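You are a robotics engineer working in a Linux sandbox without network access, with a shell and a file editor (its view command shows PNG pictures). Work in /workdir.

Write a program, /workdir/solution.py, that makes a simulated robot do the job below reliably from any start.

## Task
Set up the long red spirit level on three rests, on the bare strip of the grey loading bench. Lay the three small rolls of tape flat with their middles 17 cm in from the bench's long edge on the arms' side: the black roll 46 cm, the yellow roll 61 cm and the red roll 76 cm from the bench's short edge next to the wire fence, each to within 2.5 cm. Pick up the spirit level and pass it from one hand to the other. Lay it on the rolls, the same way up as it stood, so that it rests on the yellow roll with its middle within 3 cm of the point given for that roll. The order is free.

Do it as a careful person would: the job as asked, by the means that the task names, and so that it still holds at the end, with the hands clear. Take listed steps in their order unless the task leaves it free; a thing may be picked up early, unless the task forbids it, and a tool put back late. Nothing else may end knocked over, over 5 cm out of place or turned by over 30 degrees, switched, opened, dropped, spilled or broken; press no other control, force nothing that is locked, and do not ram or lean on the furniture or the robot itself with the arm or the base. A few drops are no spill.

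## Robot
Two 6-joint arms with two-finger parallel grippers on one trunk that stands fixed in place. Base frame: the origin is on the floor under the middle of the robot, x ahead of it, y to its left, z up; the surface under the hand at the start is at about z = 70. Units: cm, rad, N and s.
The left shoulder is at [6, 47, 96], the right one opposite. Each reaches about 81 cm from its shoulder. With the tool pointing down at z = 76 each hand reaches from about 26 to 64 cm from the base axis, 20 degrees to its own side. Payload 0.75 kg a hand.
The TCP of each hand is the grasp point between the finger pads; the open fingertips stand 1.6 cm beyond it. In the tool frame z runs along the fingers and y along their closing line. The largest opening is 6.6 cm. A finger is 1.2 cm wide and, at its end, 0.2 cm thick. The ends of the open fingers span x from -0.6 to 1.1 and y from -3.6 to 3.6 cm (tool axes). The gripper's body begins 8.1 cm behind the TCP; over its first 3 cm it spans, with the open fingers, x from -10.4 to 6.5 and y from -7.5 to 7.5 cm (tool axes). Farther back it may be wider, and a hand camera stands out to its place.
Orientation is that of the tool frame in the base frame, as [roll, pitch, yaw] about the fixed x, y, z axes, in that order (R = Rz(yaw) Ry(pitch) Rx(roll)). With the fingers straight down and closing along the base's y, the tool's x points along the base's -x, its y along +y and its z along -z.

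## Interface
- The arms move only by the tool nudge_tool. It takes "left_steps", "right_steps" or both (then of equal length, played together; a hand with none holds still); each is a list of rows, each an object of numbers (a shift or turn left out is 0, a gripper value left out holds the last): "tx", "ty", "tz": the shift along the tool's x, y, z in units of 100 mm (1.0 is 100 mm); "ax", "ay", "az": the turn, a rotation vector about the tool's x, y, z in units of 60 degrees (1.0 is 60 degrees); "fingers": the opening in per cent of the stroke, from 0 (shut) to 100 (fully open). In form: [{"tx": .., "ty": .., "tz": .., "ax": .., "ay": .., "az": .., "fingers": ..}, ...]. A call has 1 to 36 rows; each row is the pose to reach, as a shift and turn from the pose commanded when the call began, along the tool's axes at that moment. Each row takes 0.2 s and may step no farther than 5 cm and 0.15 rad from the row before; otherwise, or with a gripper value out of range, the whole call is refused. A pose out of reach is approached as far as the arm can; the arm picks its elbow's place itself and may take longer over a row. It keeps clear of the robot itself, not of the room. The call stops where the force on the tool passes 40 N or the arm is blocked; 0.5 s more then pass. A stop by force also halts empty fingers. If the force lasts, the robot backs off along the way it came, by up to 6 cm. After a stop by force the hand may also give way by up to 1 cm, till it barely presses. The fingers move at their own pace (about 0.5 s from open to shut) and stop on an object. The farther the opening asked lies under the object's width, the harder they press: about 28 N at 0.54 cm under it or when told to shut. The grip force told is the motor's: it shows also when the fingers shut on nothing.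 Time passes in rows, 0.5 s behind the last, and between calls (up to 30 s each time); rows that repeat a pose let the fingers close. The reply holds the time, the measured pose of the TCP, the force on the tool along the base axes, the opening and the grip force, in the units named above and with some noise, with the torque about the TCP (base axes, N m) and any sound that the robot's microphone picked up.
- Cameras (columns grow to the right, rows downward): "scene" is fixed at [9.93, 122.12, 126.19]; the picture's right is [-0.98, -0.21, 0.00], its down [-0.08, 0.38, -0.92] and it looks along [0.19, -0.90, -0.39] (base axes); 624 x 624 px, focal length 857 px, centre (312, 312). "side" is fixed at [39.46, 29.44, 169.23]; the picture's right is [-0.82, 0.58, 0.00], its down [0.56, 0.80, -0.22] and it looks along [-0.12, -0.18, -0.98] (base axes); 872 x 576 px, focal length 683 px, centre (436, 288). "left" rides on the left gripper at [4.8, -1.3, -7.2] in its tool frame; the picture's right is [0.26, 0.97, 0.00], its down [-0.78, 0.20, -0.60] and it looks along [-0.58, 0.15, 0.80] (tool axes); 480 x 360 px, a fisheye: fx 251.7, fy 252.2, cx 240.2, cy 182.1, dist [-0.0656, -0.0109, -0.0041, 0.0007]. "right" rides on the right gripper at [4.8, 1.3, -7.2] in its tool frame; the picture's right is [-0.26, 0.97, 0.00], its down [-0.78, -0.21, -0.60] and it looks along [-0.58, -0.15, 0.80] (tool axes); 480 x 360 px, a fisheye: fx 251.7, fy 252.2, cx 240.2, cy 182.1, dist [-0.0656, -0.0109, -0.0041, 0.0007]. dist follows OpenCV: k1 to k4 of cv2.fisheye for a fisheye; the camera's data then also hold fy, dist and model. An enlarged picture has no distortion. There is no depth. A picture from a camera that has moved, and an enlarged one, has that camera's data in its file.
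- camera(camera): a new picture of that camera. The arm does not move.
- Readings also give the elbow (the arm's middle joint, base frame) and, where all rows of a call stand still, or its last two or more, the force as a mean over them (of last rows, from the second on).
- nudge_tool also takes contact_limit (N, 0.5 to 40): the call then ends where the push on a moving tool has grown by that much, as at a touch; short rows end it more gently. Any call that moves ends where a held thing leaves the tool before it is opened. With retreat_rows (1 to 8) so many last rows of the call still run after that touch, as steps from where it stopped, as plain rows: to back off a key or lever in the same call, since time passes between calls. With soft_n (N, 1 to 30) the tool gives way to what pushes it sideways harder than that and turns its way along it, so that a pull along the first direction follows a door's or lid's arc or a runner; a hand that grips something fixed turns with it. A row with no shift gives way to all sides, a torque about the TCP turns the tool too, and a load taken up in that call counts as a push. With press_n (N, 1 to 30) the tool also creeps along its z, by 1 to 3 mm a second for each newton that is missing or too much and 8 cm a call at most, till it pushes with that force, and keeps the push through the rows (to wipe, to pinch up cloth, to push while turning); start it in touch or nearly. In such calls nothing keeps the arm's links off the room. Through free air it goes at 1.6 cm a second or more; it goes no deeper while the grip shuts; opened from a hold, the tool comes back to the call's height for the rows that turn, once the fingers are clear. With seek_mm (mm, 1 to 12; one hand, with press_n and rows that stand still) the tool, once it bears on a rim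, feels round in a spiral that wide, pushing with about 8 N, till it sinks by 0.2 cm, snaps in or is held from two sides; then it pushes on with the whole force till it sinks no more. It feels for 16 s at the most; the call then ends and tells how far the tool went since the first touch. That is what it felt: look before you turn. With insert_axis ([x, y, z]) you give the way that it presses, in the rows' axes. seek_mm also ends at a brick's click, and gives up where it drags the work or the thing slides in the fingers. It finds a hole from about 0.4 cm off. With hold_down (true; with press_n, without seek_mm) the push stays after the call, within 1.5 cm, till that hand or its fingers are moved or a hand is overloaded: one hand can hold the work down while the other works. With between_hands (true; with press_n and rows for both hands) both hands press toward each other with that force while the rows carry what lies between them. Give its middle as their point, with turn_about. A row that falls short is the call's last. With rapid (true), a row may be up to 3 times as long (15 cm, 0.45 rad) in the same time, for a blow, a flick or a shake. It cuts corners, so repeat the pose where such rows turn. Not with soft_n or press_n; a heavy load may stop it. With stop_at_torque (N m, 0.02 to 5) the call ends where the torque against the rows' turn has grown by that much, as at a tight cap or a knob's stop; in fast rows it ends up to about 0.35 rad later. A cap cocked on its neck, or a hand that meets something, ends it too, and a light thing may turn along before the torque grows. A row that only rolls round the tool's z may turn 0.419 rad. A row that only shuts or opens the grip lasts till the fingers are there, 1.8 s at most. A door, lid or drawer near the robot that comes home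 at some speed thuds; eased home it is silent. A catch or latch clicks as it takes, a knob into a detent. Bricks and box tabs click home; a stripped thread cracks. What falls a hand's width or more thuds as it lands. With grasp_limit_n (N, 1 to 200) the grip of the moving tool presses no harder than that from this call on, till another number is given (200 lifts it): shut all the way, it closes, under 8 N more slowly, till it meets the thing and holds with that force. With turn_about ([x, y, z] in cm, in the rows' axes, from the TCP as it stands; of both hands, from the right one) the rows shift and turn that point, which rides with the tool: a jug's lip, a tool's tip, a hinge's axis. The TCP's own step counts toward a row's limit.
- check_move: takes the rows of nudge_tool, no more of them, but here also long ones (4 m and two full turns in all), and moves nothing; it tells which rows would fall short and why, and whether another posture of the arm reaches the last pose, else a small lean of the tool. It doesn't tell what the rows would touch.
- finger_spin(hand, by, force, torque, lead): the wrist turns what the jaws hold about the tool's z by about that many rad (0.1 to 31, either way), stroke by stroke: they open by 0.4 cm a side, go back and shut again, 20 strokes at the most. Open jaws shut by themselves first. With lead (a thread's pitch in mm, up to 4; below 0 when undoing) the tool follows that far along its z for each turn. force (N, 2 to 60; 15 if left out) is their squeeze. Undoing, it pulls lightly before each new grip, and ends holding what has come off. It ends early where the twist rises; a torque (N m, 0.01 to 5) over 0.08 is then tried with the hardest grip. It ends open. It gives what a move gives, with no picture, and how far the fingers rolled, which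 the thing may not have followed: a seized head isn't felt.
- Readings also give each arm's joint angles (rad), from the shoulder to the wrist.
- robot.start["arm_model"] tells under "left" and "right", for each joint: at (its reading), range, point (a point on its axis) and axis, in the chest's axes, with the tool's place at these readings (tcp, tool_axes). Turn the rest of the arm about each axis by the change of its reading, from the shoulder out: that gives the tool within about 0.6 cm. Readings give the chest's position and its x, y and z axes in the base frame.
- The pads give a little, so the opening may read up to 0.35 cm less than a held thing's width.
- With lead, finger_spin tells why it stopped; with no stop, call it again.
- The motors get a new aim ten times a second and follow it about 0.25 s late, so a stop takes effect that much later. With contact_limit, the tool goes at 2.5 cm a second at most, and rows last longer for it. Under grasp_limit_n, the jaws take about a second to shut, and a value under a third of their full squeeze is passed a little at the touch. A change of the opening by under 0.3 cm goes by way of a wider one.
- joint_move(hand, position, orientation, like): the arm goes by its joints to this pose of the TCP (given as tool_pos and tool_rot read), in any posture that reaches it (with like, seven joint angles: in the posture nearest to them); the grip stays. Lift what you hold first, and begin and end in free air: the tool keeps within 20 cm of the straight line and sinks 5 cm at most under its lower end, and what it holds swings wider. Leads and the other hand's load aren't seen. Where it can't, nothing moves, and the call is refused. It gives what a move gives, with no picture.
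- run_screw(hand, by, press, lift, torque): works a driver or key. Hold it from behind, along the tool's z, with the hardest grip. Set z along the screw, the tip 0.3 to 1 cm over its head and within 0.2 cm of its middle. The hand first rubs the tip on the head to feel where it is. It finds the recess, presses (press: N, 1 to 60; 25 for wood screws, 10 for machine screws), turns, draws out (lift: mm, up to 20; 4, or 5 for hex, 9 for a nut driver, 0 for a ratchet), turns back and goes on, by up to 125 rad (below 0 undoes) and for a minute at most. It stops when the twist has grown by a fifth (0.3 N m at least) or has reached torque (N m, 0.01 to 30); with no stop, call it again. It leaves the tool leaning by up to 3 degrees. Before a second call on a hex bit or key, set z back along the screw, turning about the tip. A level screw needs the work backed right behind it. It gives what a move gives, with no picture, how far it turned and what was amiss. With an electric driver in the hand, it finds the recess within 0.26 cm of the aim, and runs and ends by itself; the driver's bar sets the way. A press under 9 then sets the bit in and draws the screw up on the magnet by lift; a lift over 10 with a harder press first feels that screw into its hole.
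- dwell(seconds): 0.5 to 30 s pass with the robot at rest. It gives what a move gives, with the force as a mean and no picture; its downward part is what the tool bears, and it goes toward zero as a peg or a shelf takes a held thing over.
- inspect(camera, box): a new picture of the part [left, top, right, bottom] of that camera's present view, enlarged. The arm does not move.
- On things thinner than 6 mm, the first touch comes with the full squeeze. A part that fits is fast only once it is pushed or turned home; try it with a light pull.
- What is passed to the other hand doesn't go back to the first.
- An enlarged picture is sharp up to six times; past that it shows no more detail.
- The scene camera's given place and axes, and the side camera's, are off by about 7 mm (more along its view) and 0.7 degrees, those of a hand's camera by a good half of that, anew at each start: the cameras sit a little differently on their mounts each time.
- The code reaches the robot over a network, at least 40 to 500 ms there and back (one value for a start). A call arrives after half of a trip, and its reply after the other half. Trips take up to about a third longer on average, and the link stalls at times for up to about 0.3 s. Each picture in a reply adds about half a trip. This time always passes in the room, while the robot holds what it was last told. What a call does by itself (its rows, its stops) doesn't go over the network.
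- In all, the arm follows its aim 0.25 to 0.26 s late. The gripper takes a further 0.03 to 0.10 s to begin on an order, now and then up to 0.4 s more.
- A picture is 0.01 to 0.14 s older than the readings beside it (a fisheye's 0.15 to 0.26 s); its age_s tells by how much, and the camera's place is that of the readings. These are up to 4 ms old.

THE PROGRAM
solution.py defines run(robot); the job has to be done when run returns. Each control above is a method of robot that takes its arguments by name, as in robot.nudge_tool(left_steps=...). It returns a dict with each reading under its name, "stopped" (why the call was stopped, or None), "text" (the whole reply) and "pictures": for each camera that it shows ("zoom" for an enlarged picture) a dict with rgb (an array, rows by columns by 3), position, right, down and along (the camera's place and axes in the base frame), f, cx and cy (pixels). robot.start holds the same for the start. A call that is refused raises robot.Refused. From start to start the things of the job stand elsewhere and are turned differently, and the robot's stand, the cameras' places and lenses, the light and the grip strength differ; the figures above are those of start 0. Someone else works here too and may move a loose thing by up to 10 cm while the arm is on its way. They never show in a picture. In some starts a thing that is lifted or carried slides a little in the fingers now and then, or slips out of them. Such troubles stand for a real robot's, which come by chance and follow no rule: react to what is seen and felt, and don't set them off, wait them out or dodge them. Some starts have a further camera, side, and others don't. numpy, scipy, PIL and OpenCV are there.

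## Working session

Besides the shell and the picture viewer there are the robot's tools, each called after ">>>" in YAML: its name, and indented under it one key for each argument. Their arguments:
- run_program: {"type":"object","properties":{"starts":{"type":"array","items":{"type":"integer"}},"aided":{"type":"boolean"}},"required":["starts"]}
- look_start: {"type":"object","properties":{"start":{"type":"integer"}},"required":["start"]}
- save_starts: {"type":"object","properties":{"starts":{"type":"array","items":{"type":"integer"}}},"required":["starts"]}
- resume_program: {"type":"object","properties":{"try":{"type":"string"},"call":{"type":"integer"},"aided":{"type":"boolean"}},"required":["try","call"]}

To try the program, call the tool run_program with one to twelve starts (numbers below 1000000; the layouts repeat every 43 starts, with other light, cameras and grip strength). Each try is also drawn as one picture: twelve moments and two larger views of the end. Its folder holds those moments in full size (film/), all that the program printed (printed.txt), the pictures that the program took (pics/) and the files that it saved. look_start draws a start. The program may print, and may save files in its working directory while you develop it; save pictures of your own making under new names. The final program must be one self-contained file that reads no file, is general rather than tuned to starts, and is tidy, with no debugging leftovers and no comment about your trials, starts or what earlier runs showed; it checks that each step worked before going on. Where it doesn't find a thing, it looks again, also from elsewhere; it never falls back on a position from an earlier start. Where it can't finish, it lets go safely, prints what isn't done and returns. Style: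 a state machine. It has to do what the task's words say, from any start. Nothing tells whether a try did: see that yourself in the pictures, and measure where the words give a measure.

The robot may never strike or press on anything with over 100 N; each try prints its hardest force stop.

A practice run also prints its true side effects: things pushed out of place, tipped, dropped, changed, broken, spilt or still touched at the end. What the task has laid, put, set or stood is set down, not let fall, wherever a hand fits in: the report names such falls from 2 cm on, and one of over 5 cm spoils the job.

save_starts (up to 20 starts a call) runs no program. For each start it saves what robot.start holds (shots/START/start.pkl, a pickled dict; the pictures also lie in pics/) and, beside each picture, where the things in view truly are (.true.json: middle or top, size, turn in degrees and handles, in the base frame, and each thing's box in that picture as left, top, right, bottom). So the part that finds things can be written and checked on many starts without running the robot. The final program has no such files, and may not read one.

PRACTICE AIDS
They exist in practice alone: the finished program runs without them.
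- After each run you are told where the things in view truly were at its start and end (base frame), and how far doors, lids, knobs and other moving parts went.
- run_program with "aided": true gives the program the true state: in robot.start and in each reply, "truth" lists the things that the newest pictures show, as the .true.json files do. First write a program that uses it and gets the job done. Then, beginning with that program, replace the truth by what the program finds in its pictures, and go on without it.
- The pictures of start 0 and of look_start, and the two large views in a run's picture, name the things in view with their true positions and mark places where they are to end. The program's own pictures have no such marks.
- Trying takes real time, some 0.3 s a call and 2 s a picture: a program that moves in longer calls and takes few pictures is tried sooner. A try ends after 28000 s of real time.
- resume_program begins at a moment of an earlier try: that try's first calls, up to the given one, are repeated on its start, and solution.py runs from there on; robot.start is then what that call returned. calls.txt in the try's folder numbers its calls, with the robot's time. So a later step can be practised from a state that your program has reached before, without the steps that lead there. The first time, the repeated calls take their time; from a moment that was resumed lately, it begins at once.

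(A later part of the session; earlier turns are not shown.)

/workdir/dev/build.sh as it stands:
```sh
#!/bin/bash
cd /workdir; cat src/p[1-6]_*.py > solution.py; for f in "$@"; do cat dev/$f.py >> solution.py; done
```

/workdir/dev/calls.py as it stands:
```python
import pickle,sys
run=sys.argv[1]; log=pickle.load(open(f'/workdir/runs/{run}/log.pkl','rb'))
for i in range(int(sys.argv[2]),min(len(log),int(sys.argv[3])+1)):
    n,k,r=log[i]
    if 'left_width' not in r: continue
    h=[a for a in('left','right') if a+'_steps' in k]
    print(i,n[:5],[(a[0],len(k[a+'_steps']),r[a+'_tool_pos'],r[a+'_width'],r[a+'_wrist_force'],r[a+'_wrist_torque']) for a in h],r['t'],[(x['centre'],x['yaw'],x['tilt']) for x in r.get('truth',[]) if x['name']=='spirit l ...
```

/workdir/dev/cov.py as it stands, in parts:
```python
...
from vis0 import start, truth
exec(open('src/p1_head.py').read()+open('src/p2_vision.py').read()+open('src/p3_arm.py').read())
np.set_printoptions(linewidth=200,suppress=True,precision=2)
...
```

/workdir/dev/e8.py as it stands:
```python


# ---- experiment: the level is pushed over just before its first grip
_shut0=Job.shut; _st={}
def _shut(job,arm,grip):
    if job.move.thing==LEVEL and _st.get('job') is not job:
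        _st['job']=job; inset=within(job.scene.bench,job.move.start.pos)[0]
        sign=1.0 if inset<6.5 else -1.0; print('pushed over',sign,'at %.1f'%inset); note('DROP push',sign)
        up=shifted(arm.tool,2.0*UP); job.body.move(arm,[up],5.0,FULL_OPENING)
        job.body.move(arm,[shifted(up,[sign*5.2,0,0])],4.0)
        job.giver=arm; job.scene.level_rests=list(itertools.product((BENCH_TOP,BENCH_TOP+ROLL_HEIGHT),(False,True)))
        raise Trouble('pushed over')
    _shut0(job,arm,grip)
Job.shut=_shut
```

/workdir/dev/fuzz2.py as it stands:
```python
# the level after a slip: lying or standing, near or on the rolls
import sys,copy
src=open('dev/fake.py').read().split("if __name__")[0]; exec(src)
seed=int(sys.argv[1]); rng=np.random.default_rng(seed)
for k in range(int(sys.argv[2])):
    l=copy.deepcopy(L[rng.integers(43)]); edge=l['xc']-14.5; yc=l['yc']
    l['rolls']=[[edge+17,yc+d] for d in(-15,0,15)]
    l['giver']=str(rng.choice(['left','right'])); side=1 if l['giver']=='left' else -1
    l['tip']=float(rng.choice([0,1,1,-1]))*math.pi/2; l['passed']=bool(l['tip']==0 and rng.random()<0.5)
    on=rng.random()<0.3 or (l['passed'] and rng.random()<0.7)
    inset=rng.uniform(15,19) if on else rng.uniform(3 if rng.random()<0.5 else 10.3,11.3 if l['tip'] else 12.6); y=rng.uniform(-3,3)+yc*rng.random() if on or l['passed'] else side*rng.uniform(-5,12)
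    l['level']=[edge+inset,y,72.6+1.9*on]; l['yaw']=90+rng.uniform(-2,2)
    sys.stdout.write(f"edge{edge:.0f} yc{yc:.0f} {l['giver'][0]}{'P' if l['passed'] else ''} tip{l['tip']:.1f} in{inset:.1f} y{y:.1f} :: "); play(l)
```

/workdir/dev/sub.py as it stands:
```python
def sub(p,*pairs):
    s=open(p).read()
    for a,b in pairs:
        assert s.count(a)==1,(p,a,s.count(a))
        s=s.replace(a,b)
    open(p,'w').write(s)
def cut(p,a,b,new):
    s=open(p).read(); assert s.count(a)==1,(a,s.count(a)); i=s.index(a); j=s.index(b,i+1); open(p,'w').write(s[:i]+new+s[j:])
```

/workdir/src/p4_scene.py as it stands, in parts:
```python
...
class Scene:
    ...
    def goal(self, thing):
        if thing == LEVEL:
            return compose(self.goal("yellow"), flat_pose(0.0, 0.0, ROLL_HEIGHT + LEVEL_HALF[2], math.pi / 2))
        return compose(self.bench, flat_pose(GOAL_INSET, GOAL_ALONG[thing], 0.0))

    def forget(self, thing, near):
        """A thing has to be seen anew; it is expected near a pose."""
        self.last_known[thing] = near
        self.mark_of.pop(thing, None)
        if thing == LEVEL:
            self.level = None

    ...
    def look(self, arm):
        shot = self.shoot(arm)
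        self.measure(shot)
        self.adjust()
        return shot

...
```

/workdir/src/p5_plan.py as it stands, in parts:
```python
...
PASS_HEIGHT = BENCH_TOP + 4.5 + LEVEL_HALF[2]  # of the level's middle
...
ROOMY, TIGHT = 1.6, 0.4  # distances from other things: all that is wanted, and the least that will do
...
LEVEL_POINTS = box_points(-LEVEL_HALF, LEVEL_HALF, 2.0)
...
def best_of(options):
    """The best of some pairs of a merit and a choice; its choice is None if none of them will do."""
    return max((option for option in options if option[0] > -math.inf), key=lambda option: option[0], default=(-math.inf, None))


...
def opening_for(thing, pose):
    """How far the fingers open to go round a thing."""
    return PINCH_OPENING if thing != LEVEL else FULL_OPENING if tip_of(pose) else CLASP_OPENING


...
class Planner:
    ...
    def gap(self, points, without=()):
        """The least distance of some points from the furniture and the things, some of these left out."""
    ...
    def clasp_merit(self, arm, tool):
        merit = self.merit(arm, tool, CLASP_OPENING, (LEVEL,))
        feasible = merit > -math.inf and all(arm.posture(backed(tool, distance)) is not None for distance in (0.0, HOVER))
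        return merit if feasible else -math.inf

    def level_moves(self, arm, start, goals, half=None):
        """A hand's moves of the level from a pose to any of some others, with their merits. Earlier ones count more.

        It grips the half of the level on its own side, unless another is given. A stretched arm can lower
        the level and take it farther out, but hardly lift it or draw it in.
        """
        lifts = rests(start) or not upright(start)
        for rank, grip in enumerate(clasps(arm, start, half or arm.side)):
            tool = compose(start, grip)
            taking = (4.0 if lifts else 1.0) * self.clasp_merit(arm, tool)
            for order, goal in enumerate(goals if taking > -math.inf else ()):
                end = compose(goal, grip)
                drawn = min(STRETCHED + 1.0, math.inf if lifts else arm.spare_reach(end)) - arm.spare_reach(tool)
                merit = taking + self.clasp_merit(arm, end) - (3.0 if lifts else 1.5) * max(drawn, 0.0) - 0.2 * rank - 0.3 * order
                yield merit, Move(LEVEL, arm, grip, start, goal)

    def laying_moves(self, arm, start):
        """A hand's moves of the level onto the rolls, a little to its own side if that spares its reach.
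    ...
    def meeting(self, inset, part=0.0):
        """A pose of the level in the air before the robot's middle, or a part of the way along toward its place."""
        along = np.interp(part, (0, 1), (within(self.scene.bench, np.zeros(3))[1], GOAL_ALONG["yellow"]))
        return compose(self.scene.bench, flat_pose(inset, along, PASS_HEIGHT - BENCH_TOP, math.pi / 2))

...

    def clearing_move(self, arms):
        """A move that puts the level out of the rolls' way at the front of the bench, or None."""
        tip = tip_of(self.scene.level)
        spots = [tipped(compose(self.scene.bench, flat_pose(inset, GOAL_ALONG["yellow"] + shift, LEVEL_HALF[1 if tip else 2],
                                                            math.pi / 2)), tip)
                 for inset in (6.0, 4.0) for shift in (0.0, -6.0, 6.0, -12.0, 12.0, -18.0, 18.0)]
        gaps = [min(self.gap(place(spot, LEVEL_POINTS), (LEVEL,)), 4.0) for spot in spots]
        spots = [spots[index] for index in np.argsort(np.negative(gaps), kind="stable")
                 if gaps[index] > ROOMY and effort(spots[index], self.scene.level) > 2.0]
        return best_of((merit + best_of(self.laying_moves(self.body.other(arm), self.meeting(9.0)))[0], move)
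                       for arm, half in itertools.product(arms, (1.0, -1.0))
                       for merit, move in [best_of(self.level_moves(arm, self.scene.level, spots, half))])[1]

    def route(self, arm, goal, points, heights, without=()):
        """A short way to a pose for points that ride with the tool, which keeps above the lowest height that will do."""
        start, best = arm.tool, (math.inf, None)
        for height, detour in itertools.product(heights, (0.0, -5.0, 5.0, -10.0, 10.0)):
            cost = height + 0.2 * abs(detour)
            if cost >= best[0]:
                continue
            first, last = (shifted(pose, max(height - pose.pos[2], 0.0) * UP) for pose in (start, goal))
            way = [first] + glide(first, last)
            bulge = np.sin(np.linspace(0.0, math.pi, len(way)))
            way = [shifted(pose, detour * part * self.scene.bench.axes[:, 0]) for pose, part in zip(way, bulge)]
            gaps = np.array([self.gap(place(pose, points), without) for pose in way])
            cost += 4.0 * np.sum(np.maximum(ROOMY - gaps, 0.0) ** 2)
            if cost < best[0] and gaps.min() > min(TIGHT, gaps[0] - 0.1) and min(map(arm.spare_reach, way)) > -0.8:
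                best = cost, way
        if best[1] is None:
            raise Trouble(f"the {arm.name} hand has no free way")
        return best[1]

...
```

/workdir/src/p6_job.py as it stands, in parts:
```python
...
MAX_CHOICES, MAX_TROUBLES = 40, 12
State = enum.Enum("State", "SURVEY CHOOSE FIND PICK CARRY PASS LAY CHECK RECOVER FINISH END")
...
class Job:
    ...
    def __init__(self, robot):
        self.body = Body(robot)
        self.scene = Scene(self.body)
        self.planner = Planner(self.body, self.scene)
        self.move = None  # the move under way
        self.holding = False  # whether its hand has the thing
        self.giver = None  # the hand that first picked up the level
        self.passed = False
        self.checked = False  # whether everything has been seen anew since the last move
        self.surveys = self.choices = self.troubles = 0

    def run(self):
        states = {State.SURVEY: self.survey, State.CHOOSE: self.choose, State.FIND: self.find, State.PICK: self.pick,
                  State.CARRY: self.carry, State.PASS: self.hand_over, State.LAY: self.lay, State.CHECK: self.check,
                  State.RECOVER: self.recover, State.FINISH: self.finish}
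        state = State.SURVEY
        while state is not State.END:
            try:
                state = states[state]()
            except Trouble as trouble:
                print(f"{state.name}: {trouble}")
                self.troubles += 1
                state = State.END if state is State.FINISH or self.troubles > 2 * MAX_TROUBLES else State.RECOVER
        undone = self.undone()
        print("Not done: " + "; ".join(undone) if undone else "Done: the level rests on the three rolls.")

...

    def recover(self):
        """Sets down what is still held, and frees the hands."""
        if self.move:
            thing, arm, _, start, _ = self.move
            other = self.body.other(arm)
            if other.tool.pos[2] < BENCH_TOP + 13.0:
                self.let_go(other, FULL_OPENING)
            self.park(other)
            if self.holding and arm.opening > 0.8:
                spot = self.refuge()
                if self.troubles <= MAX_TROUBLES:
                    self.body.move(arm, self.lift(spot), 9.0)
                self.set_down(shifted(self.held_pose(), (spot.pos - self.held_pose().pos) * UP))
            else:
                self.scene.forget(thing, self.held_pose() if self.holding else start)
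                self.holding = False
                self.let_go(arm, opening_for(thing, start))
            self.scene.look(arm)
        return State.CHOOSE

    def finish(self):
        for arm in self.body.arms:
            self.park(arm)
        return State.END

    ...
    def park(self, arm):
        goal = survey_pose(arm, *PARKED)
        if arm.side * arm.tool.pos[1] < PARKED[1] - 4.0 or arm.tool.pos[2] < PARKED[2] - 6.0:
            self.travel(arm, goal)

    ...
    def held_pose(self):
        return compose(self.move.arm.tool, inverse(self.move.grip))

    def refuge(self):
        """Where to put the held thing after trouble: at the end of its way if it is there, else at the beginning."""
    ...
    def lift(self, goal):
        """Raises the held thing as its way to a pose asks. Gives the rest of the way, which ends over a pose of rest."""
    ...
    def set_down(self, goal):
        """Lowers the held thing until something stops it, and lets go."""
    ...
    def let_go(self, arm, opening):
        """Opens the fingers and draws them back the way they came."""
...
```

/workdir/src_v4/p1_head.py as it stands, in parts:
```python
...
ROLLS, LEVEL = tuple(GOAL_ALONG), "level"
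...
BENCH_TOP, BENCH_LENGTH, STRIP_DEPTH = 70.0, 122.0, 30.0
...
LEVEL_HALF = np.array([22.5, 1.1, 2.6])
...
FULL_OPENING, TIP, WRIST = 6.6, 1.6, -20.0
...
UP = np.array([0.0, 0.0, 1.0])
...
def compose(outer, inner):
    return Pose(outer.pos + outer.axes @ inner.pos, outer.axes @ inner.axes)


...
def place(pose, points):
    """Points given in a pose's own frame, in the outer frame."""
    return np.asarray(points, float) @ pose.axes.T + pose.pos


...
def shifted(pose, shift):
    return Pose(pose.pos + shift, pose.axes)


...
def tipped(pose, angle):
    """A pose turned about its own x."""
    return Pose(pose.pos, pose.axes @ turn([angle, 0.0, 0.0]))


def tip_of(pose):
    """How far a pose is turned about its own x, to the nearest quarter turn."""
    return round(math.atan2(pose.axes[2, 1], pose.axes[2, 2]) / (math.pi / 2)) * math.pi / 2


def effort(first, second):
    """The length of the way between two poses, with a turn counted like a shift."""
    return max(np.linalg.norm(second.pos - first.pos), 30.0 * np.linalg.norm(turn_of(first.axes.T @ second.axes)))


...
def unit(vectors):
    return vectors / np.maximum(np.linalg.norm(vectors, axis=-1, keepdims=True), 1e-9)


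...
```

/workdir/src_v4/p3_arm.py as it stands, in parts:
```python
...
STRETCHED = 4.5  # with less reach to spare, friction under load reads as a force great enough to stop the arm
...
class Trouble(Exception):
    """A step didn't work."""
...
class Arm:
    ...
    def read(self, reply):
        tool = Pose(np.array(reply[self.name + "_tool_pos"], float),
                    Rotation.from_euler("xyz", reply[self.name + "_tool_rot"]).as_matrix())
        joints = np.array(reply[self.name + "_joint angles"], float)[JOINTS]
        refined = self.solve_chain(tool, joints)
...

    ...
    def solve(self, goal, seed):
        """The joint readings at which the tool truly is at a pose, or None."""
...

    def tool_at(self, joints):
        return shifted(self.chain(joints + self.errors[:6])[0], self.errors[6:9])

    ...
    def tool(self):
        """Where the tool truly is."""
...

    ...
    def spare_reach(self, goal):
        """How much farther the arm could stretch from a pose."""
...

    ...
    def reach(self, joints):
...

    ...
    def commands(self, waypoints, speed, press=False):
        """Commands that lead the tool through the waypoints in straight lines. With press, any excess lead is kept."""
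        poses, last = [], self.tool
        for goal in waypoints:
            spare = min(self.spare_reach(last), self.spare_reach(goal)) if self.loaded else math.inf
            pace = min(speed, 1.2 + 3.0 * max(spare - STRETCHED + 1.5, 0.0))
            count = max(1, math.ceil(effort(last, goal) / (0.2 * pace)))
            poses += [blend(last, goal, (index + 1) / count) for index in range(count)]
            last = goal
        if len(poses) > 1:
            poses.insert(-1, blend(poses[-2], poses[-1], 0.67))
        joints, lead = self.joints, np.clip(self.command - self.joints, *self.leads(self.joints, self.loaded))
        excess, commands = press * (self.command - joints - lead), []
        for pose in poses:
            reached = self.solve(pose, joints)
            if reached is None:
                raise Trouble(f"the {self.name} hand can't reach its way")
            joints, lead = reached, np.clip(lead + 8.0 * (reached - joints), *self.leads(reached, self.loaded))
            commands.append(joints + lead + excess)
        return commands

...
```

>>> run_program:
  starts: [258,299,269,274,284,270]
  aided: true

```text
start 258: the program ran to its end; ended at 299 s after 173 calls; force stops 0; side effects: none; picture: runs/017_start258/film.png
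truly, at the start (base frame, cm): insulating tape middle [35.0, 41.7, 70.9], turned -38.0 degrees; loading bench bare strip top [44.5, 5.0, 70.0], turned 90.0 degrees; insulating tape middle [49.1, -17.2, 70.9], turned -33.0 degrees; insulating tape middle [48.7, 3.3, 70.9], turned -11.0 degrees; spirit level middle [39.6, -2.3, 72.6], turned 90.0 degrees; battery cell middle [73.2, 11.3, 84.7], turned 90.0 degrees; battery cell middle [73.2, 23.7, 84.7], turned 90.0 degrees; battery cell middle [73.3, -1.2, 84.7], turned 90.0 degrees; battery cell middle [73.3, 36.2, 84.7], turned 90.0 degrees; microfibre cloth middle [44.8, 51.8, 70.4], its own corners [[35.5, 61.5, 70.3], [35.7, 43.6, 73.0], [53.5, 42.3, 70.3], [54.1, 60.8, 70.3]], 100% lying open; battery cell middle [73.3, -13.6, 84.7], turned 90.0 degrees
truly, at the end (base frame, cm): insulating tape middle [47.4, 19.9, 70.9], turned -53.0 degrees; loading bench bare strip top [44.5, 5.0, 70.0], turned 90.0 degrees; insulating tape middle [47.2, -9.7, 70.9], turned -5.0 degrees; insulating tape middle [47.6, 4.5, 70.9], turned -28.0 degrees; spirit level middle [47.5, 4.9, 74.5], turned 90.0 degrees; microfibre cloth middle [44.7, 51.7, 70.3], its own corners [[35.5, 61.5, 70.3], [34.9, 43.0, 70.3], [53.5, 42.3, 70.3], [54.1, 60.8, 70.3]], 100% lying open; battery cell middle [73.3, -38.6, 84.7], turned 90.0 degrees
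PICK: the right hand doesn't hold the thing: its fingers are 0.0 cm apart
pushed over -1.0 at 9.5
PICK: pushed over
Done: the level rests on the three rolls.

start 299: the program ran to its end; ended at 288 s after 177 calls; force stops 0; side effects: none; picture: runs/017_start299/film.png
truly, at the start (base frame, cm): insulating tape middle [44.6, 20.7, 70.9], turned -97.0 degrees; loading bench bare strip top [44.5, -5.0, 70.0], turned 90.0 degrees; insulating tape middle [42.0, -42.4, 70.9], turned -88.0 degrees; insulating tape middle [48.6, -18.3, 70.9], turned -89.0 degrees; spirit level middle [40.0, -13.7, 72.6], turned 90.0 degrees; battery cell middle [73.3, -36.2, 84.7], turned 90.0 degrees; battery cell middle [73.3, -23.6, 84.7], turned 90.0 degrees; battery cell middle [73.3, -48.6, 84.7], turned 90.0 degrees; battery cell middle [73.2, 1.3, 84.7], turned 90.0 degrees; battery cell middle [73.2, 13.7, 84.7], turned 90.0 degrees; battery cell middle [73.3, -11.2, 84.7], turned 90.0 degrees
truly, at the end (base frame, cm): insulating tape middle [47.3, 9.6, 70.9], turned -92.0 degrees; loading bench bare strip top [44.5, -5.0, 70.0], turned 90.0 degrees; insulating tape middle [47.4, -20.1, 70.9], turned -60.0 degrees; insulating tape middle [47.3, -4.9, 70.9], turned -96.0 degrees; spirit level middle [47.5, -5.3, 74.5], turned 90.0 degrees; microfibre cloth middle [44.8, 41.8, 70.3], its own corners [[35.5, 51.6, 70.3], [34.9, 33.0, 70.3], [53.5, 32.3, 70.3], [54.1, 50.9, 70.3]], 100% lying open; battery cell middle [73.3, 38.6, 84.7], turned 90.0 degrees; battery cell middle [73.3, -36.2, 84.7], turned 90.0 degrees; battery cell middle [73.3, -48.6, 84.7], turned 90.0 degrees
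pushed over -1.0 at 9.8
PICK: pushed over
Done: the level rests on the three rolls.

start 269: the program ran to its end; ended at 296 s after 171 calls; force stops 0; side effects: none; picture: runs/017_start269/film.png
truly, at the start (base frame, cm): insulating tape middle [36.3, 28.6, 70.9], turned -78.0 degrees; loading bench bare strip top [44.5, 0.0, 70.0], turned 90.0 degrees; insulating tape middle [49.0, -25.4, 70.9], turned 135.0 degrees; insulating tape middle [48.7, 3.8, 70.9], turned -177.0 degrees; spirit level middle [34.0, -6.2, 72.6], turned 90.0 degrees; battery cell middle [73.2, 18.7, 84.7], turned 90.0 degrees; battery cell middle [73.3, -18.6, 84.7], turned 90.0 degrees; battery cell middle [73.2, 6.3, 84.7], turned 90.0 degrees; battery cell middle [73.3, -6.2, 84.7], turned 90.0 degrees; battery cell middle [73.3, 31.2, 84.7], turned 90.0 degrees; battery cell middle [73.3, -31.2, 84.7], turned 90.0 degrees; microfibre cloth middle [44.8, 46.8, 70.3], its own corners [[35.5, 56.6, 70.3], [34.9, 38.0, 70.3], [53.5, 37.3, 70.3], [54.1, 55.9, 70.3]], 100% lying open
truly, at the end (base frame, cm): insulating tape middle [47.4, 14.6, 70.9], turned -80.0 degrees; loading bench bare strip top [44.5, 0.0, 70.0], turned 90.0 degrees; insulating tape middle [47.6, -14.8, 70.9], turned 153.0 degrees; insulating tape middle [47.5, -0.4, 70.9], turned -174.0 degrees; spirit level middle [47.7, -0.6, 74.5], turned 90.0 degrees; microfibre cloth middle [44.8, 46.8, 70.3], its own corners [[35.5, 56.6, 70.3], [34.9, 38.0, 70.3], [53.5, 37.3, 70.3], [54.1, 55.9, 70.3]], 100% lying open; battery cell middle [73.3, -43.6, 84.7], turned 90.0 degrees; battery cell middle [73.3, 31.2, 84.7], turned 90.0 degrees
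pushed over 1.0 at 3.9
PICK: pushed over
Done: the level rests on the three rolls.

start 274: the program ran to its end; ended at 235 s after 142 calls; force stops 0; side effects: none; picture: runs/017_start274/film.png
truly, at the start (base frame, cm): insulating tape middle [37.6, 13.8, 70.9], turned 180.0 degrees; loading bench bare strip top [39.5, 0.0, 70.0], turned 90.0 degrees; insulating tape middle [37.7, -35.2, 70.9], turned -36.0 degrees; insulating tape middle [42.2, -13.0, 70.9], turned 93.0 degrees; spirit level middle [29.4, 3.8, 72.6], turned 90.0 degrees; battery cell middle [68.3, -18.6, 84.7], turned 90.0 degrees; battery cell middle [68.3, -31.2, 84.7], turned 90.0 degrees; battery cell middle [68.3, -6.2, 84.7], turned 90.0 degrees; battery cell middle [68.2, 6.3, 84.7], turned 90.0 degrees; battery cell middle [68.2, 18.7, 84.7], turned 90.0 degrees; battery cell middle [68.3, -43.6, 84.7], turned 90.0 degrees; battery cell middle [68.3, 31.2, 84.7], turned 90.0 degrees
truly, at the end (base frame, cm): insulating tape middle [42.2, 14.7, 70.9], turned -174.0 degrees; loading bench bare strip top [39.5, 0.0, 70.0], turned 90.0 degrees; insulating tape middle [42.4, -14.6, 70.9], turned -13.0 degrees; insulating tape middle [42.4, 0.4, 70.9], turned 119.0 degrees; spirit level middle [42.6, 0.5, 74.5], turned 90.0 degrees; microfibre cloth middle [39.8, 46.8, 70.3], its own corners [[30.5, 56.6, 70.3], [29.9, 38.0, 70.3], [48.5, 37.3, 70.3], [49.1, 55.9, 70.3]], 100% lying open; battery cell middle [68.3, 43.6, 84.7], turned 90.0 degrees; battery cell middle [68.3, -43.6, 84.7], turned 90.0 degrees; battery cell middle [68.3, 31.2, 84.7], turned 90.0 degrees; battery cell middle [68.3, -31.2, 84.7], turned 90.0 degrees
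pushed over 1.0 at 4.3
PICK: pushed over
Done: the level rests on the three rolls.

start 284: the program ran to its end; ended at 246 s after 149 calls; force stops 0; side effects: none; picture: runs/017_start284/film.png
truly, at the start (base frame, cm): insulating tape middle [46.5, 13.0, 70.9], turned -56.0 degrees; loading bench bare strip top [49.5, 0.0, 70.0], turned 90.0 degrees; insulating tape middle [49.6, -22.7, 70.9], turned 135.0 degrees; insulating tape middle [53.7, -6.0, 70.9], turned 21.0 degrees; spirit level middle [39.1, 4.6, 72.6], turned 90.0 degrees; microfibre cloth middle [49.8, 46.8, 70.3], its own corners [[40.5, 56.6, 70.3], [39.9, 38.0, 70.3], [58.5, 37.3, 70.3], [59.1, 55.9, 70.3]], 100% lying open; battery cell middle [78.2, 18.7, 84.7], turned 90.0 degrees; battery cell middle [78.3, 31.2, 84.7], turned 90.0 degrees; battery cell middle [78.2, 6.3, 84.7], turned 90.0 degrees; battery cell middle [78.3, -18.6, 84.7], turned 90.0 degrees; battery cell middle [78.3, 43.6, 84.7], turned 90.0 degrees; battery cell middle [78.3, -31.2, 84.7], turned 90.0 degrees; battery cell middle [78.3, -6.2, 84.7], turned 90.0 degrees
truly, at the end (base frame, cm): insulating tape middle [52.3, 14.7, 70.9], turned -33.0 degrees; loading bench bare strip top [49.5, 0.0, 70.0], turned 90.0 degrees; insulating tape middle [52.3, -14.4, 70.9], turned 154.0 degrees; insulating tape middle [52.2, 0.3, 70.9], turned 18.0 degrees; spirit level middle [52.2, 0.6, 74.5], turned 90.0 degrees; microfibre cloth middle [49.8, 46.8, 70.3], its own corners [[40.5, 56.6, 70.3], [39.9, 38.0, 70.3], [58.5, 37.3, 70.3], [59.1, 55.9, 70.3]], 100% lying open
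pushed over 1.0 at 4.0
PICK: pushed over
Done: the level rests on the three rolls.

start 270: the program ran to its end; ended at 267 s after 160 calls; force stops 23, the hardest at 40 N; side effects: spirit level is still touched; picture: runs/017_start270/film.png
truly, at the start (base frame, cm): insulating tape middle [55.5, 23.0, 70.9], turned 12.0 degrees; loading bench bare strip top [49.5, -5.0, 70.0], turned 90.0 degrees; insulating tape middle [46.0, -38.3, 70.9], turned -130.0 degrees; insulating tape middle [47.9, -16.0, 70.9], turned 15.0 degrees; spirit level middle [40.1, -7.0, 72.6], turned 90.0 degrees; battery cell middle [78.2, 1.3, 84.7], turned 90.0 degrees; battery cell middle [78.2, 13.8, 84.7], turned 90.0 degrees; battery cell middle [78.3, -11.2, 84.7], turned 90.0 degrees; battery cell middle [78.3, 26.2, 84.7], turned 90.0 degrees; microfibre cloth middle [49.8, 41.8, 70.3], its own corners [[40.5, 51.6, 70.3], [39.9, 33.0, 70.3], [58.5, 32.4, 70.3], [59.1, 50.9, 70.3]], 100% lying open
truly, at the end (base frame, cm): insulating tape middle [52.4, 9.7, 70.9], turned 16.0 degrees; loading bench bare strip top [49.5, -5.0, 70.0], turned 90.0 degrees; insulating tape middle [52.3, -20.0, 70.9], turned -112.0 degrees; insulating tape middle [52.2, -4.9, 70.9], turned -8.0 degrees; spirit level middle [39.9, -2.7, 74.8], turned 90.0 degrees; battery cell middle [78.2, 1.3, 84.7], turned 90.0 degrees; battery cell middle [78.3, -11.2, 84.7], turned 90.0 degrees; battery cell middle [78.2, 13.8, 84.7], turned 90.0 degrees; microfibre cloth middle [49.8, 41.8, 70.3], its own corners [[40.5, 51.6, 70.3], [39.9, 33.0, 70.3], [58.5, 32.4, 70.3], [59.1, 50.9, 70.3]], 100% lying open
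pushed over 1.0 at 5.1
PICK: pushed over
CARRY: stopped in row 5 (left hand): the force on the tool passed its limit at 40 N (the readings are from after the stop); the commanded pose is now the measured one
RECOVER: stopped in row 3 (left hand): the force on the tool passed its limit at 40 N (the readings are from after the stop); the commanded pose is now the measured one
RECOVER: stopped in row 5 (left hand): the force on the tool passed its limit at 40 N (the readings are from after the stop); the commanded pose is now the measured one
RECOVER: stopped in row 4 (left hand): the force on the tool passed its limit at 40 N (the readings are from after the stop); the commanded pose is now the measured one
RECOVER: stopped in row 2 (left hand): the force on the tool passed its limit at 40 N (the readings are from after the stop); the commanded pose is now the measured one
RECOVER: stopped in row 4 (left hand): the force on the tool passed its limit at 40 N (the readings are from after the stop); the commanded pose is now the measured one
RECOVER: stopped in row 3 (left hand): the force on the tool passed its limit at 40 N (the readings are from after the stop); the commanded pose is now the measured one
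RECOVER: the left hand can't reach its way
RECOVER: the left hand can't reach its way
RECOVER: the left hand can't reach its way
RECOVER: the left hand can't reach its way
RECOVER: the left hand can't reach its way
RECOVER: the left hand can't reach its way
RECOVER: the left hand can't reach its way
RECOVER: the left hand can't reach its way
RECOVER: the left hand can't reach its way
RECOVER: the left hand can't reach its way
RECOVER: the left hand can't reach its way
RECOVER: the left hand can't reach its way
RECOVER: the left hand can't reach its way
RECOVER: the left hand can't reach its way
RECOVER: the left hand can't reach its way
RECOVER: the left hand can't reach its way
RECOVER: the left hand can't reach its way
Not done: the level was not found; the level has not been passed
```

```bash
cd /workdir; for r in 258 299 269 274 284; do echo == $r; sed -n '/DROP/,$p' runs/017_start$r/notes.txt | grep -vE "settle|FIND|CHECK|FINISH" | sed -E 's/T\[[^]]*\]//g; s/ +/ /g' | cut -c1-150 | grep -E "TROUBLE|CHOOSE ->|RECOVER|follow|HAND_OVER|LAY ->|STOP" | grep -v "pushed"; done; echo; sed -n '/DROP/,$p' runs/017_start270/notes.txt | sed -E 's/T\[[^]]*\]//g; s/ +/ /g; s/: the force on.*//' | cut -c1-170 | head -32
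```

```text
== 258
[123] t209 RECOVER -> CHOOSE L[37.2,-2.3,71.1] y90.0 t90
[123] t209 CHOOSE -> PICK level right lean0.57 h-90>-90 from[38.2 -2.4 71.1] to[48. -0.1 77.1] merit6.0 
[145] follow left [48.68 -0.58 76.97] shift [-0.4 -0.12 -0.48] turn [-0.8 1.57 -0.24] | L[47.4,-0.5,77.1] y90.0 t68
[154] t263 HAND_OVER -> CARRY w2.19 F31.9 held[48.8 -0.7 76.9] L[47.5,-0.6,77.0] y90.0 t68
[165] t282 LAY -> CHOOSE L[47.5,4.9,74.5] y90.0 t0
== 299
[98] t153 RECOVER -> CHOOSE L[35.7,-13.6,71.1] y86.0 t90
[98] t153 CHOOSE -> PICK level right lean0.48 h-94>-90 from[ 35.5 -13.8 71.1] to[47. -2.5 77.1] merit6.0 
[119] follow left [47.71 -4.44 76.04] shift [-1.71 0.72 -0.68] turn [-0.5 1.54 3.5 ] | L[47.3,-4.0,76.4] y92.0 t68
[129] t204 HAND_OVER -> CARRY w2.15 F27.9 held[47.7 -4.6 76. ] L[47.4,-4.1,76.3] y92.0 t68
[140] t223 LAY -> CHOOSE L[38.3,0.4,72.6] y90.0 t0
[140] t223 CHOOSE -> PICK level left lean0.48 h90>90 from[38.1 0.5 72.6] to[47. -5.1 74.5] merit6.0 
[166] t264 LAY -> CHOOSE L[47.5,-5.3,74.5] y90.0 t0
== 269
[124] t201 RECOVER -> CHOOSE L[38.7,-5.9,71.1] y95.0 t90
[124] t201 CHOOSE -> PICK level right lean0.00 h95>90 from[38.4 -6. 71.1] to[38.7 0.2 77.1] merit6.0 
[142] follow left [38.95 -0.27 77.37] shift [-0.54 -0. 0.25] turn [-0.09 1.18 -0.1 ] | L[39.2,-0.7,77.1] y90.0 t35
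[151] t257 HAND_OVER -> CARRY w2.15 F27.2 held[39.1 -0.2 77.1] L[39.4,-0.6,76.8] y89.0 t34
[160] t271 LAY -> CHOOSE L[47.7,-0.6,74.5] y90.0 t0
== 274
[98] t160 RECOVER -> CHOOSE L[32.8,3.6,72.6] y84.0 t0
[98] t160 CHOOSE -> PICK level left lean0.48 h84>90 from[32.6 3.6 72.6] to[42. 0.1 77.1] merit6.0 
[116] follow right [42.26 0.4 77.44] shift [ 0.11 -0.1 0.29] turn [ 1.68 -0.34 0.1 ] | L[42.3,0.3,77.1] y90.0 t1
[125] t204 HAND_OVER -> CARRY w2.17 F31.0 held[42.1 0.5 77.4] L[42.3,0.3,77.1] y90.0 t1
[134] t216 LAY -> CHOOSE L[42.6,0.5,74.5] y90.0 t0
== 284
[96] t157 RECOVER -> CHOOSE L[41.8,4.5,72.6] y83.0 t0
[96] t157 CHOOSE -> PICK level left lean0.48 h84>90 from[41. 4.8 72.6] to[51.3 0.4 77.1] merit6.0 
[116] follow right [51.29 0.3 77.41] shift [-0.23 0.11 0.44] turn [ 0.2 -0.69 0.22] | L[52.1,0.1,77.2] y90.0 t1
[125] t204 HAND_OVER -> CARRY w2.14 F32.5 held[51.6 0.3 77.4] L[52.3,0.2,77.3] y90.0 t1
[135] t217 LAY -> CHOOSE L[52.2,0.6,74.5] y90.0 t0

[89] DROP push 1.00
[91] pick TROUBLE pushed over
[97] look left y[51.8 -5.1 70. ] r[52. 9.6 70. ] l[42. -6.9 71.1] yaw90.0 tip1.6 [0] | L[42.4,-7.0,71.1] y90.0 t90
[97] t156 RECOVER -> CHOOSE L[42.4,-7.0,71.1] y90.0 t90
[97] t156 CHOOSE -> PICK level left lean0.57 h90>90 from[42. -6.9 71.1] to[40.6 -5.2 71.1] merit5.9 
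[100] look left y[51.8 -5.1 70. ] l[42. -6.9 71.1] yaw89.9 tip1.6 [0] | L[42.4,-7.0,71.1] y90.0 t90
[101] settle [ 0.04 -0.07 0.18] lead [ 0.13 -0.33 0.1 ] F [-11.2, 12.7, 6.5] spare9.2
[102] settle [ 0.03 -0.07 0.16] lead [ 0.13 -0.33 0.11] F [-10.3, 12.6, 6.1] spare8.1
[104] look left y[51.8 -5.1 70. ] l[42. -7.6 71.1] yaw90.0 tip1.6 [0] | L[42.4,-7.0,71.1] y90.0 t90
[105] settle [ 0.02 -0.06 0.17] lead [ 0.14 -0.3 0.09] F [-11.7, 14.2, 7.9] spare6.0
[106] t170 PICK -> CARRY w5.19 F33.3 held[42. -7.7 71.3] L[42.5,-7.0,71.1] y90.0 t90
[109] settle [-0.09 -0.06 -0.01] lead [ 0.65 -0.75 3.74] F [12.1, -15.3, -15.8] spare6.4
[112] t176 CARRY -> LAY w5.19 F33.0 held[40.7 -5.3 77.2] L[41.1,-4.5,77.0] y89.0 t90
[113] settle [-0.02 -0.13 0.25] lead [ 0.43 -0.54 0.69] F [-10.4, 12.3, 4.7] spare8.7
[120] look left y[51.8 -5. 70. ] l[41.1 -4.8 71.1] yaw89.5 tip1.6 [0] | L[41.5,-4.9,71.1] y90.0 t90
[120] t187 LAY -> CHOOSE L[41.5,-4.9,71.1] y90.0 t90
[120] t187 CHOOSE -> PICK level left lean0.15 h-90>-90 from[41.1 -4.8 71.1] to[43.7 -0.2 77.1] merit5.0 
[123] look left b[ 51.9 -20.2 70. ] y[51.8 -5.1 70. ] l[41.1 -5.8 71.1] yaw89.4 tip1.6 [0] | L[41.5,-4.9,71.1] y90.0 t90
[124] settle [ 0.01 -0.06 0.08] lead [-0.08 -0.23 0.16] F [-17.5, 24.6, 2.3] spare1.8
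[125] settle [-0.01 -0.03 0.12] lead [ 0.04 -0.4 0.14] F [-15.3, 22.2, 5.6] spare1.5
[127] look left b[ 52. -20.3 70. ] l[41.1 -5.9 71.1] yaw89.4 tip1.6 [0] | L[41.5,-4.9,71.1] y90.0 t90
[128] settle [ 0.03 -0.03 0.05] lead [-0.01 -0.4 0.21] F [-15.8, 21.4, 7.1] spare0.8
[129] t208 PICK -> CARRY w5.16 F32.4 held[41.2 -6.1 71. ] L[41.7,-5.0,71.1] y89.0 t90
[132] STOPPED stopped in row 12 (left hand)
[133] STOPPED stopped in row 10 (left hand)
[134] STOPPED stopped in row 5 (left hand)
[134] carry TROUBLE stopped in row 5 (left hand)
[136] STOPPED stopped in row 5 (left hand)
[136] settle [-0.49 0.52 -1.99] lead [ 0.2 -0.27 0.86] F [8.4, -10.3, -1.7] spare-0.0
[137] STOPPED stopped in row 3 (left hand)
[138] STOPPED stopped in row 3 (left hand)
[139] STOPPED stopped in row 3 (left hand)
```

```bash
cd /workdir && python3 dev/calls.py 017_start270 129 160 | sed -E 's/: the force on.*//; s/stopped in//' | cut -c1-190
```

```text
129 nudge [('l', 3, [41.47, -2.92, 72.05], 5.16, [-5.6, 7.5, 2.9], [-0.03, -0.01, 0.0])] 208.3 [([41.7, -5.0, 71.1], 89.0, 90)] 
130 dwell [] 209.5 [([41.7, -5.0, 71.1], 89.0, 90)] 
132 nudge [('l', 25, [41.29, -2.62, 72.68], 5.16, [1.4, -1.6, -1.1], [0.17, 0.2, -0.04])] 212.6 [([41.5, -4.7, 71.7], 89.0, 91)]  row 12 (left hand)
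133 nudge [('l', 23, [41.24, -2.51, 73.2], 5.16, [7.2, -11.0, -2.4], [0.34, 0.26, -0.01])] 215.2 [([41.4, -4.5, 72.1], 89.0, 91)]  row 10 (left hand)
134 nudge [('l', 21, [41.14, -2.34, 73.13], 5.16, [9.0, -11.4, -2.8], [0.09, 0.18, -0.03])] 216.8 [([41.3, -4.4, 72.1], 89.0, 91)]  row 5 (left hand)
135 nudge [('l', 24, [41.05, -2.16, 75.63], 5.16, [15.6, -21.1, -23.5], [-0.34, -0.18, 0.02])] 222.3 [([41.1, -4.2, 74.5], 89.0, 93)] 
136 nudge [('l', 13, [41.01, -2.28, 76.16], 5.16, [8.4, -10.3, -1.7], [0.32, 0.22, 0.01])] 223.9 [([41.1, -4.3, 75.0], 89.0, 93)]  row 5 (left hand)
137 nudge [('l', 13, [40.9, -2.06, 75.47], 5.16, [2.6, -3.8, -1.8], [0.03, -0.02, -0.01])] 225.1 [([41.0, -4.1, 74.3], 89.0, 93)]  row 3 (left hand)
138 nudge [('l', 14, [40.74, -1.82, 75.02], 5.16, [1.2, -1.1, -2.0], [0.1, 0.16, -0.01])] 226.7 [([40.8, -3.8, 73.9], 89.0, 93)]  row 3 (left hand)
139 nudge [('l', 16, [40.25, -1.18, 73.54], 5.16, [2.8, -3.3, -2.2], [-0.08, 0.03, 0.01])] 227.8 [([40.3, -3.2, 72.5], 90.0, 94)]  row 3 (left hand)
140 nudge [('l', 22, [40.66, -1.64, 78.27], 5.16, [-0.6, 1.5, -12.8], [-0.37, -0.19, -0.01])] 233.0 [([40.7, -3.6, 77.2], 89.0, 94)] 
141 nudge [('l', 17, [40.8, -1.82, 78.31], 5.16, [6.7, -8.2, -1.3], [0.12, 0.1, -0.03])] 234.4 [([40.9, -3.8, 77.2], 89.0, 93)]  row 4 (left hand)
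142 nudge [('l', 15, [40.85, -1.79, 77.92], 5.16, [6.8, -9.4, -1.6], [0.13, 0.0, 0.0])] 235.8 [([40.9, -3.8, 76.9], 89.0, 93)]  row 4 (left hand)
143 nudge [('l', 14, [40.77, -1.78, 77.29], 5.16, [7.7, -10.7, -2.0], [0.19, 0.25, 0.01])] 237.3 [([40.9, -3.8, 76.3], 89.0, 93)]  row 5 (left hand)
144 nudge [('l', 7, [41.17, -2.33, 78.47], 5.16, [-21.0, 28.6, -2.4], [-0.31, -0.21, 0.03])] 239.3 [([41.3, -4.4, 77.4], 89.0, 93)] 
145 nudge [('l', 13, [40.94, -2.01, 77.19], 5.16, [-11.4, 15.2, -3.2], [-0.28, -0.24, 0.01])] 240.5 [([41.0, -4.0, 76.1], 89.0, 93)]  row 3 (left hand)
146 nudge [('l', 14, [41.01, -2.08, 76.97], 5.16, [5.8, -6.8, -2.5], [0.11, 0.12, -0.02])] 242.0 [([41.1, -4.1, 75.9], 89.0, 93)]  row 5 (left hand)
147 nudge [('l', 13, [40.92, -1.98, 76.38], 5.16, [-7.9, 10.2, -2.5], [-0.33, -0.16, 0.01])] 243.3 [([41.0, -4.0, 75.4], 89.0, 93)]  row 4 (left hand)
148 nudge [('l', 10, [41.38, -2.57, 78.58], 5.16, [-8.9, 12.3, -1.6], [-0.2, -0.09, -0.01])] 245.9 [([41.5, -4.6, 77.6], 89.0, 93)] 
149 nudge [('l', 13, [41.26, -2.41, 77.57], 5.16, [-2.0, 3.2, -4.1], [-0.32, -0.21, 0.04])] 247.2 [([41.3, -4.4, 76.5], 89.0, 93)]  row 4 (left hand)
150 nudge [('l', 13, [41.02, -2.11, 76.7], 5.16, [2.3, -2.3, -1.6], [0.23, 0.21, -0.04])] 248.6 [([41.1, -4.1, 75.6], 89.0, 93)]  row 3 (left hand)
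151 nudge [('l', 15, [40.37, -1.25, 74.5], 5.16, [-12.8, 17.4, -1.9], [-0.2, -0.14, 0.03])] 249.8 [([40.4, -3.2, 73.4], 90.0, 95)]  row 2 (left hand)
152 nudge [('l', 18, [40.44, -1.22, 75.19], 5.16, [6.8, -8.6, -0.5], [0.4, 0.28, -0.02])] 251.6 [([40.5, -3.2, 74.1], 89.0, 95)]  row 6 (left hand)
153 nudge [('l', 15, [40.46, -1.72, 77.71], 5.16, [-4.0, 5.4, -4.7], [0.06, -0.01, 0.0])] 255.3 [([40.5, -3.7, 76.6], 90.0, 95)] 
154 nudge [('l', 20, [40.26, -1.43, 76.68], 5.16, [-4.5, 6.2, -3.4], [-0.1, -0.1, 0.02])] 256.7 [([40.3, -3.4, 75.5], 90.0, 95)]  row 3 (left hand)
155 nudge [('l', 22, [39.9, -0.88, 75.35], 5.16, [5.9, -8.2, -1.1], [0.3, 0.3, -0.02])] 257.8 [([39.9, -2.8, 74.2], 90.0, 96)]  row 3 (left hand)
156 nudge [('l', 25, [39.83, -0.77, 74.98], 5.16, [7.0, -8.6, -1.6], [0.22, 0.16, 0.0])] 259.1 [([39.9, -2.7, 73.8], 90.0, 96)]  row 4 (left hand)
157 nudge [('l', 16, [40.25, -1.26, 78.23], 5.16, [-15.7, 19.7, -1.5], [-0.3, -0.27, 0.01])] 263.0 [([40.3, -3.2, 77.0], 90.0, 96)] 
158 nudge [('l', 24, [40.14, -1.11, 77.27], 5.16, [3.3, -4.0, -4.1], [-0.23, -0.18, -0.01])] 264.2 [([40.2, -3.0, 76.1], 90.0, 96)]  row 3 (left hand)
159 nudge [('l', 25, [39.97, -0.88, 76.54], 5.16, [10.2, -14.9, -2.6], [0.44, 0.33, -0.05])] 265.6 [([40.0, -2.8, 75.3], 90.0, 96)]  row 4 (left hand)
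160 nudge [('l', 25, [39.92, -0.81, 75.99], 5.16, [5.6, -7.1, -3.5], [-0.08, -0.03, 0.0])] 266.8 [([39.9, -2.7, 74.8], 90.0, 96)]  row 3 (left hand)
```

```bash
cd /workdir && python3 - <<'E'
exec(open('dev/sub.py').read())
sub('src/p3_arm.py',
('''    def tool_at(self, joints):''','''    def solve_near(self, goal, seed):
        """The joint readings for a pose, or for one a little nearer to the shoulder if that is out of reach."""
        inward = unit((self.points[1] - goal.pos) * [1.0, 1.0, 0.0])
        for distance in (0.0, 0.5, 1.0, 2.0):
            joints = self.solve(shifted(goal, distance * inward), seed)
            if joints is not None:
                return joints
        raise Trouble(f"the {self.name} hand can't reach its way")

    def tool_at(self, joints):'''),
('''            reached = self.solve(pose, joints)
            if reached is None:
                raise Trouble(f"the {self.name} hand can't reach its way")
''','''            reached = self.solve_near(pose, joints)
'''))
sub('src/p5_plan.py',
('''            tool = compose(start, grip)
            taking = (4.0 if lifts else 1.0) * self.clasp_merit(arm, tool)
''','''            tool = compose(start, grip)
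            if lifts and arm.spare_reach(tool) < STRETCHED - 2.0:
                continue
            taking = (4.0 if lifts else 1.0) * self.clasp_merit(arm, tool)
'''))
cut('src/p5_plan.py','    def clearing_move(self, arms):','    def route(self','''    def clearing_spots(self, arm):
        """Free places for the level at the front of the bench, best first, and on a hand's own side if possible."""
        tip = tip_of(self.scene.level)
        down = (BENCH_TOP + LEVEL_HALF[1 if tip else 2] - PASS_HEIGHT) * UP
        spots = [tipped(shifted(self.meeting(inset), down + arm.side * shift * self.scene.bench.axes[:, 1]), tip)
                 for inset in (6.0, 4.0) for shift in (6.0, 12.0, 0.0, 18.0, -6.0, -12.0, -18.0)]
        gaps = [min(self.gap(place(spot, LEVEL_POINTS), (LEVEL,)), 4.0) for spot in spots]
        return [spots[index] for index in np.argsort(np.negative(gaps), kind="stable")
                if gaps[index] > ROOMY and effort(spots[index], self.scene.level) > 2.0]

    def clearing_move(self, arms):
        """A move that puts the level out of the rolls' way, and where its hand can easily lift it again; or None."""
        return best_of((merit + best_of(self.laying_moves(self.body.other(arm), self.meeting(9.0)))[0], move)
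                       for arm, half in itertools.product(arms, (1.0, -1.0))
                       for merit, move in [best_of(self.level_moves(arm, self.scene.level, self.clearing_spots(arm), half))])[1]

''')
cut('src/p6_job.py','    def recover(self):','    def finish(self):','''    def recover(self):
        """Sets down what is still held and frees the hands, by a shorter way each time that this fails."""
        self.recoveries += 1
        if self.move:
            thing, arm, _, start, _ = self.move
            other = self.body.other(arm)
            if self.recoveries <= 2:
                if other.tool.pos[2] < BENCH_TOP + 13.0:
                    self.let_go(other, FULL_OPENING)
                self.park(other)
            if self.holding and arm.opening > 0.8 and self.recoveries <= 5:
                spot = self.refuge()
                if self.recoveries == 1:
                    self.body.move(arm, self.lift(spot), 9.0)
                self.set_down(shifted(self.held_pose(), (spot.pos - self.held_pose().pos) * UP))
            else:
                self.scene.forget(thing, self.held_pose() if self.holding else start)
                self.holding = False
                self.let_go(arm, opening_for(thing, start))
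            self.scene.look(arm)
        self.recoveries = 0
        return State.CHOOSE

''')
sub('src/p6_job.py',
('''        self.surveys = self.choices = self.troubles = 0
''','''        self.surveys = self.choices = self.troubles = 0
        self.recoveries = 0  # tries at the recovery under way
'''),
("state = State.END if state is State.FINISH or self.troubles > 2 * MAX_TROUBLES else State.RECOVER","state = State.END if state is State.FINISH or self.recoveries > 8 else State.RECOVER"))
E
(python3 dev/fuzz2.py 5 22 > my/a.txt & python3 dev/fuzz2.py 6 22 > my/b.txt; wait); cat my/a.txt my/b.txt | grep -c "OK t"; cat my/a.txt my/b.txt | grep -v "OK t" | cut -c1-300;  cat my/a.txt my/b.txt | grep edge35 | grep "OK t" | cut -c1-260
```

```text
43
edge35 yc5 r tip1.6 in17.9 y2.9 :: 25 No hand can make the next move. | Not done: the level is not in its place; the level has not been passed t34 c6 p12 cpu0.7 q5 0.54 dq 0.14 short 0
edge35 yc-5 r tip0.0 in15.2 y-2.7 :: 28 lR l0.57 -92>-90 m5.9 to[17.  66.   7.1] off-4.5 roll0 sp7/4 | lay l0.57 off4.5 shift1.4 sp3.5/1.8 | OK t103 c32 p17 cpu2.0 q5 0.54 dq 0.26 short 0
edge35 yc0 l tip0.0 in3.1 y10.9 :: 2 lL l0.48 88>90 m6.0 off3.7 roll0 sp19/2 | lay l0.57 off-4.5 shift0.0 sp3.5/3.4 | OK t102 c32 p17 cpu3.1 q5 0.49 dq 0.21 short 0
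edge35 yc-5 r tip0.0 in10.7 y1.7 :: 31 lR l0.57 -90>-90 m5.9 to[17.  66.   7.1] off-4.5 roll0 sp7/4 | lay l0.57 off4.5 shift1.4 sp3.5/1.8 | OK t104 c32 p17 cpu2.5 q5 0.54 dq 0.26 short 0
edge35 yc5 r tip-1.6 in11.2 y-11.9 :: 6 lR l0.48 -89>-90 m6.0 to[ 9.  56.   7.1] off-4.2 roll-68 sp13/3 | lay l0.15 off2.8 shift-5.0 sp12.9/4.0 | lL l0.48 90>90 m6.0 off3.7 roll0 sp9/5 | lay l0.48 off3.7 shift0.0 sp8.5/4.9 | OK t143 c46 p21 cpu4.1 q5 0.54 dq 0
edge35 yc0 l tip1.6 in11.2 y0.7 :: 2 lL l0.15 -89>-90 m3.7 to[ 6.  61.   7.1] off3.3 roll23 sp3/14 | lift8.3 | lay l0.57 off-4.5 shift0.0 sp6.7/3.4 | OK t118 c35 p17 cpu5.0 q5 0.54 dq 0.21 short 0
edge35 yc5 rP tip0.0 in15.8 y-1.6 :: 25 lL l0.57 90>90 m5.7 off5.2 roll0 sp4/6 | lay l0.57 off5.2 shift0.0 sp4.0/6.5 | OK t76 c21 p17 cpu0.9 q5 0.54 dq 0.16 short 0
edge35 yc5 r tip-1.6 in8.6 y-8.3 :: 6 lR l0.48 -88>-90 m5.4 to[ 9.  56.   7.1] off-4.2 roll-68 sp13/3 | lay l0.15 off2.8 shift-5.0 sp12.9/4.0 | lL l0.48 90>90 m6.0 off3.7 roll0 sp9/5 | lay l0.48 off3.7 shift0.0 sp8.5/4.9 | OK t143 c46 p21 cpu4.3 q5 0.54 dq 0.1
edge35 yc0 l tip1.6 in16.8 y0.5 :: 2 lL l0.57 90>90 m5.7 to[ 6.  67.   1.1] off5.7 roll90 sp4/16 | lay l0.57 off5.7 shift6.0 sp4.3/16.0 | lL l0.00 -90>-90 m5.9 to[ 9.  61.   7.1] off3.1 roll23 sp7/11 | lay l0.57 off-5.2 shift0.0 sp4.8/3.8 | OK t140 c45 p21 cpu
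edge35 yc0 r tip-1.6 in11.3 y0.3 :: 37 lR l0.57 -88>-90 m5.0 to[ 9.  61.   7.1] off-5.7 roll-68 sp8/5 | lay l0.15 off2.8 shift-0.0 sp12.9/4.0 | lL l0.48 90>90 m6.0 off3.7 roll0 sp9/2 | lay l0.48 off3.7 shift0.0 sp8.5/2.1 | OK t145 c46 p21 cpu3.1 q5 0.54 dq 0.2
edge35 yc5 l tip1.6 in5.3 y2.7 :: 21 lL l0.15 -90>-90 m6.0 to[ 6.  56.   7.1] off3.3 roll23 sp8/14 | lift8.3 | lay l0.48 off-4.4 shift-5.0 sp5.7/9.4 | lR l0.57 -90>-90 m6.0 to[16.4 59.6  4.5] off-4.5 roll0 sp10/2 | lay l0.57 off-4.5 shift-1.4 sp10.1/1.8 | OK t
edge35 yc0 l tip1.6 in11.0 y5.1 :: 10 lL l0.15 -91>-90 m5.9 to[ 6.  61.   7.1] off3.3 roll23 sp6/14 | lift8.3 | lay l0.57 off-4.5 shift0.0 sp6.6/3.4 | OK t109 c33 p17 cpu5.4 q5 0.53 dq 0.21 short 0
edge35 yc0 l tip-1.6 in10.7 y0.9 :: 10 lL l0.48 88>90 m5.1 to[ 9.  61.   7.1] off4.2 roll-68 sp7/3 | lay l0.15 off-2.8 shift-0.0 sp12.9/4.0 | lR l0.48 -90>-90 m6.0 off-3.7 roll0 sp8/2 | lay l0.48 off-3.7 shift0.0 sp8.5/2.1 | OK t147 c46 p21 cpu4.0 q5 0.54 dq 0
```

```bash
cd /workdir && sed -i 's/up=shifted(arm.tool,2.0\*UP)/up=shifted(arm.tool,(LEVEL_HALF[2]-0.7-place(grip,[0.3,0,TIP])[2])*UP)/; s/\[sign\*5.2,0,0\])\],4.0)/[sign*5.2,0,0])],12.0)/' dev/e8.py && grep -n "up=" -A1 dev/e8.py && dev/build.sh rec trace e8
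```

```text
9:        up=shifted(arm.tool,(LEVEL_HALF[2]-0.7-place(grip,[0.3,0,TIP])[2])*UP); job.body.move(arm,[up],5.0,FULL_OPENING)
10-        job.body.move(arm,[shifted(up,[sign*5.2,0,0])],12.0)
```

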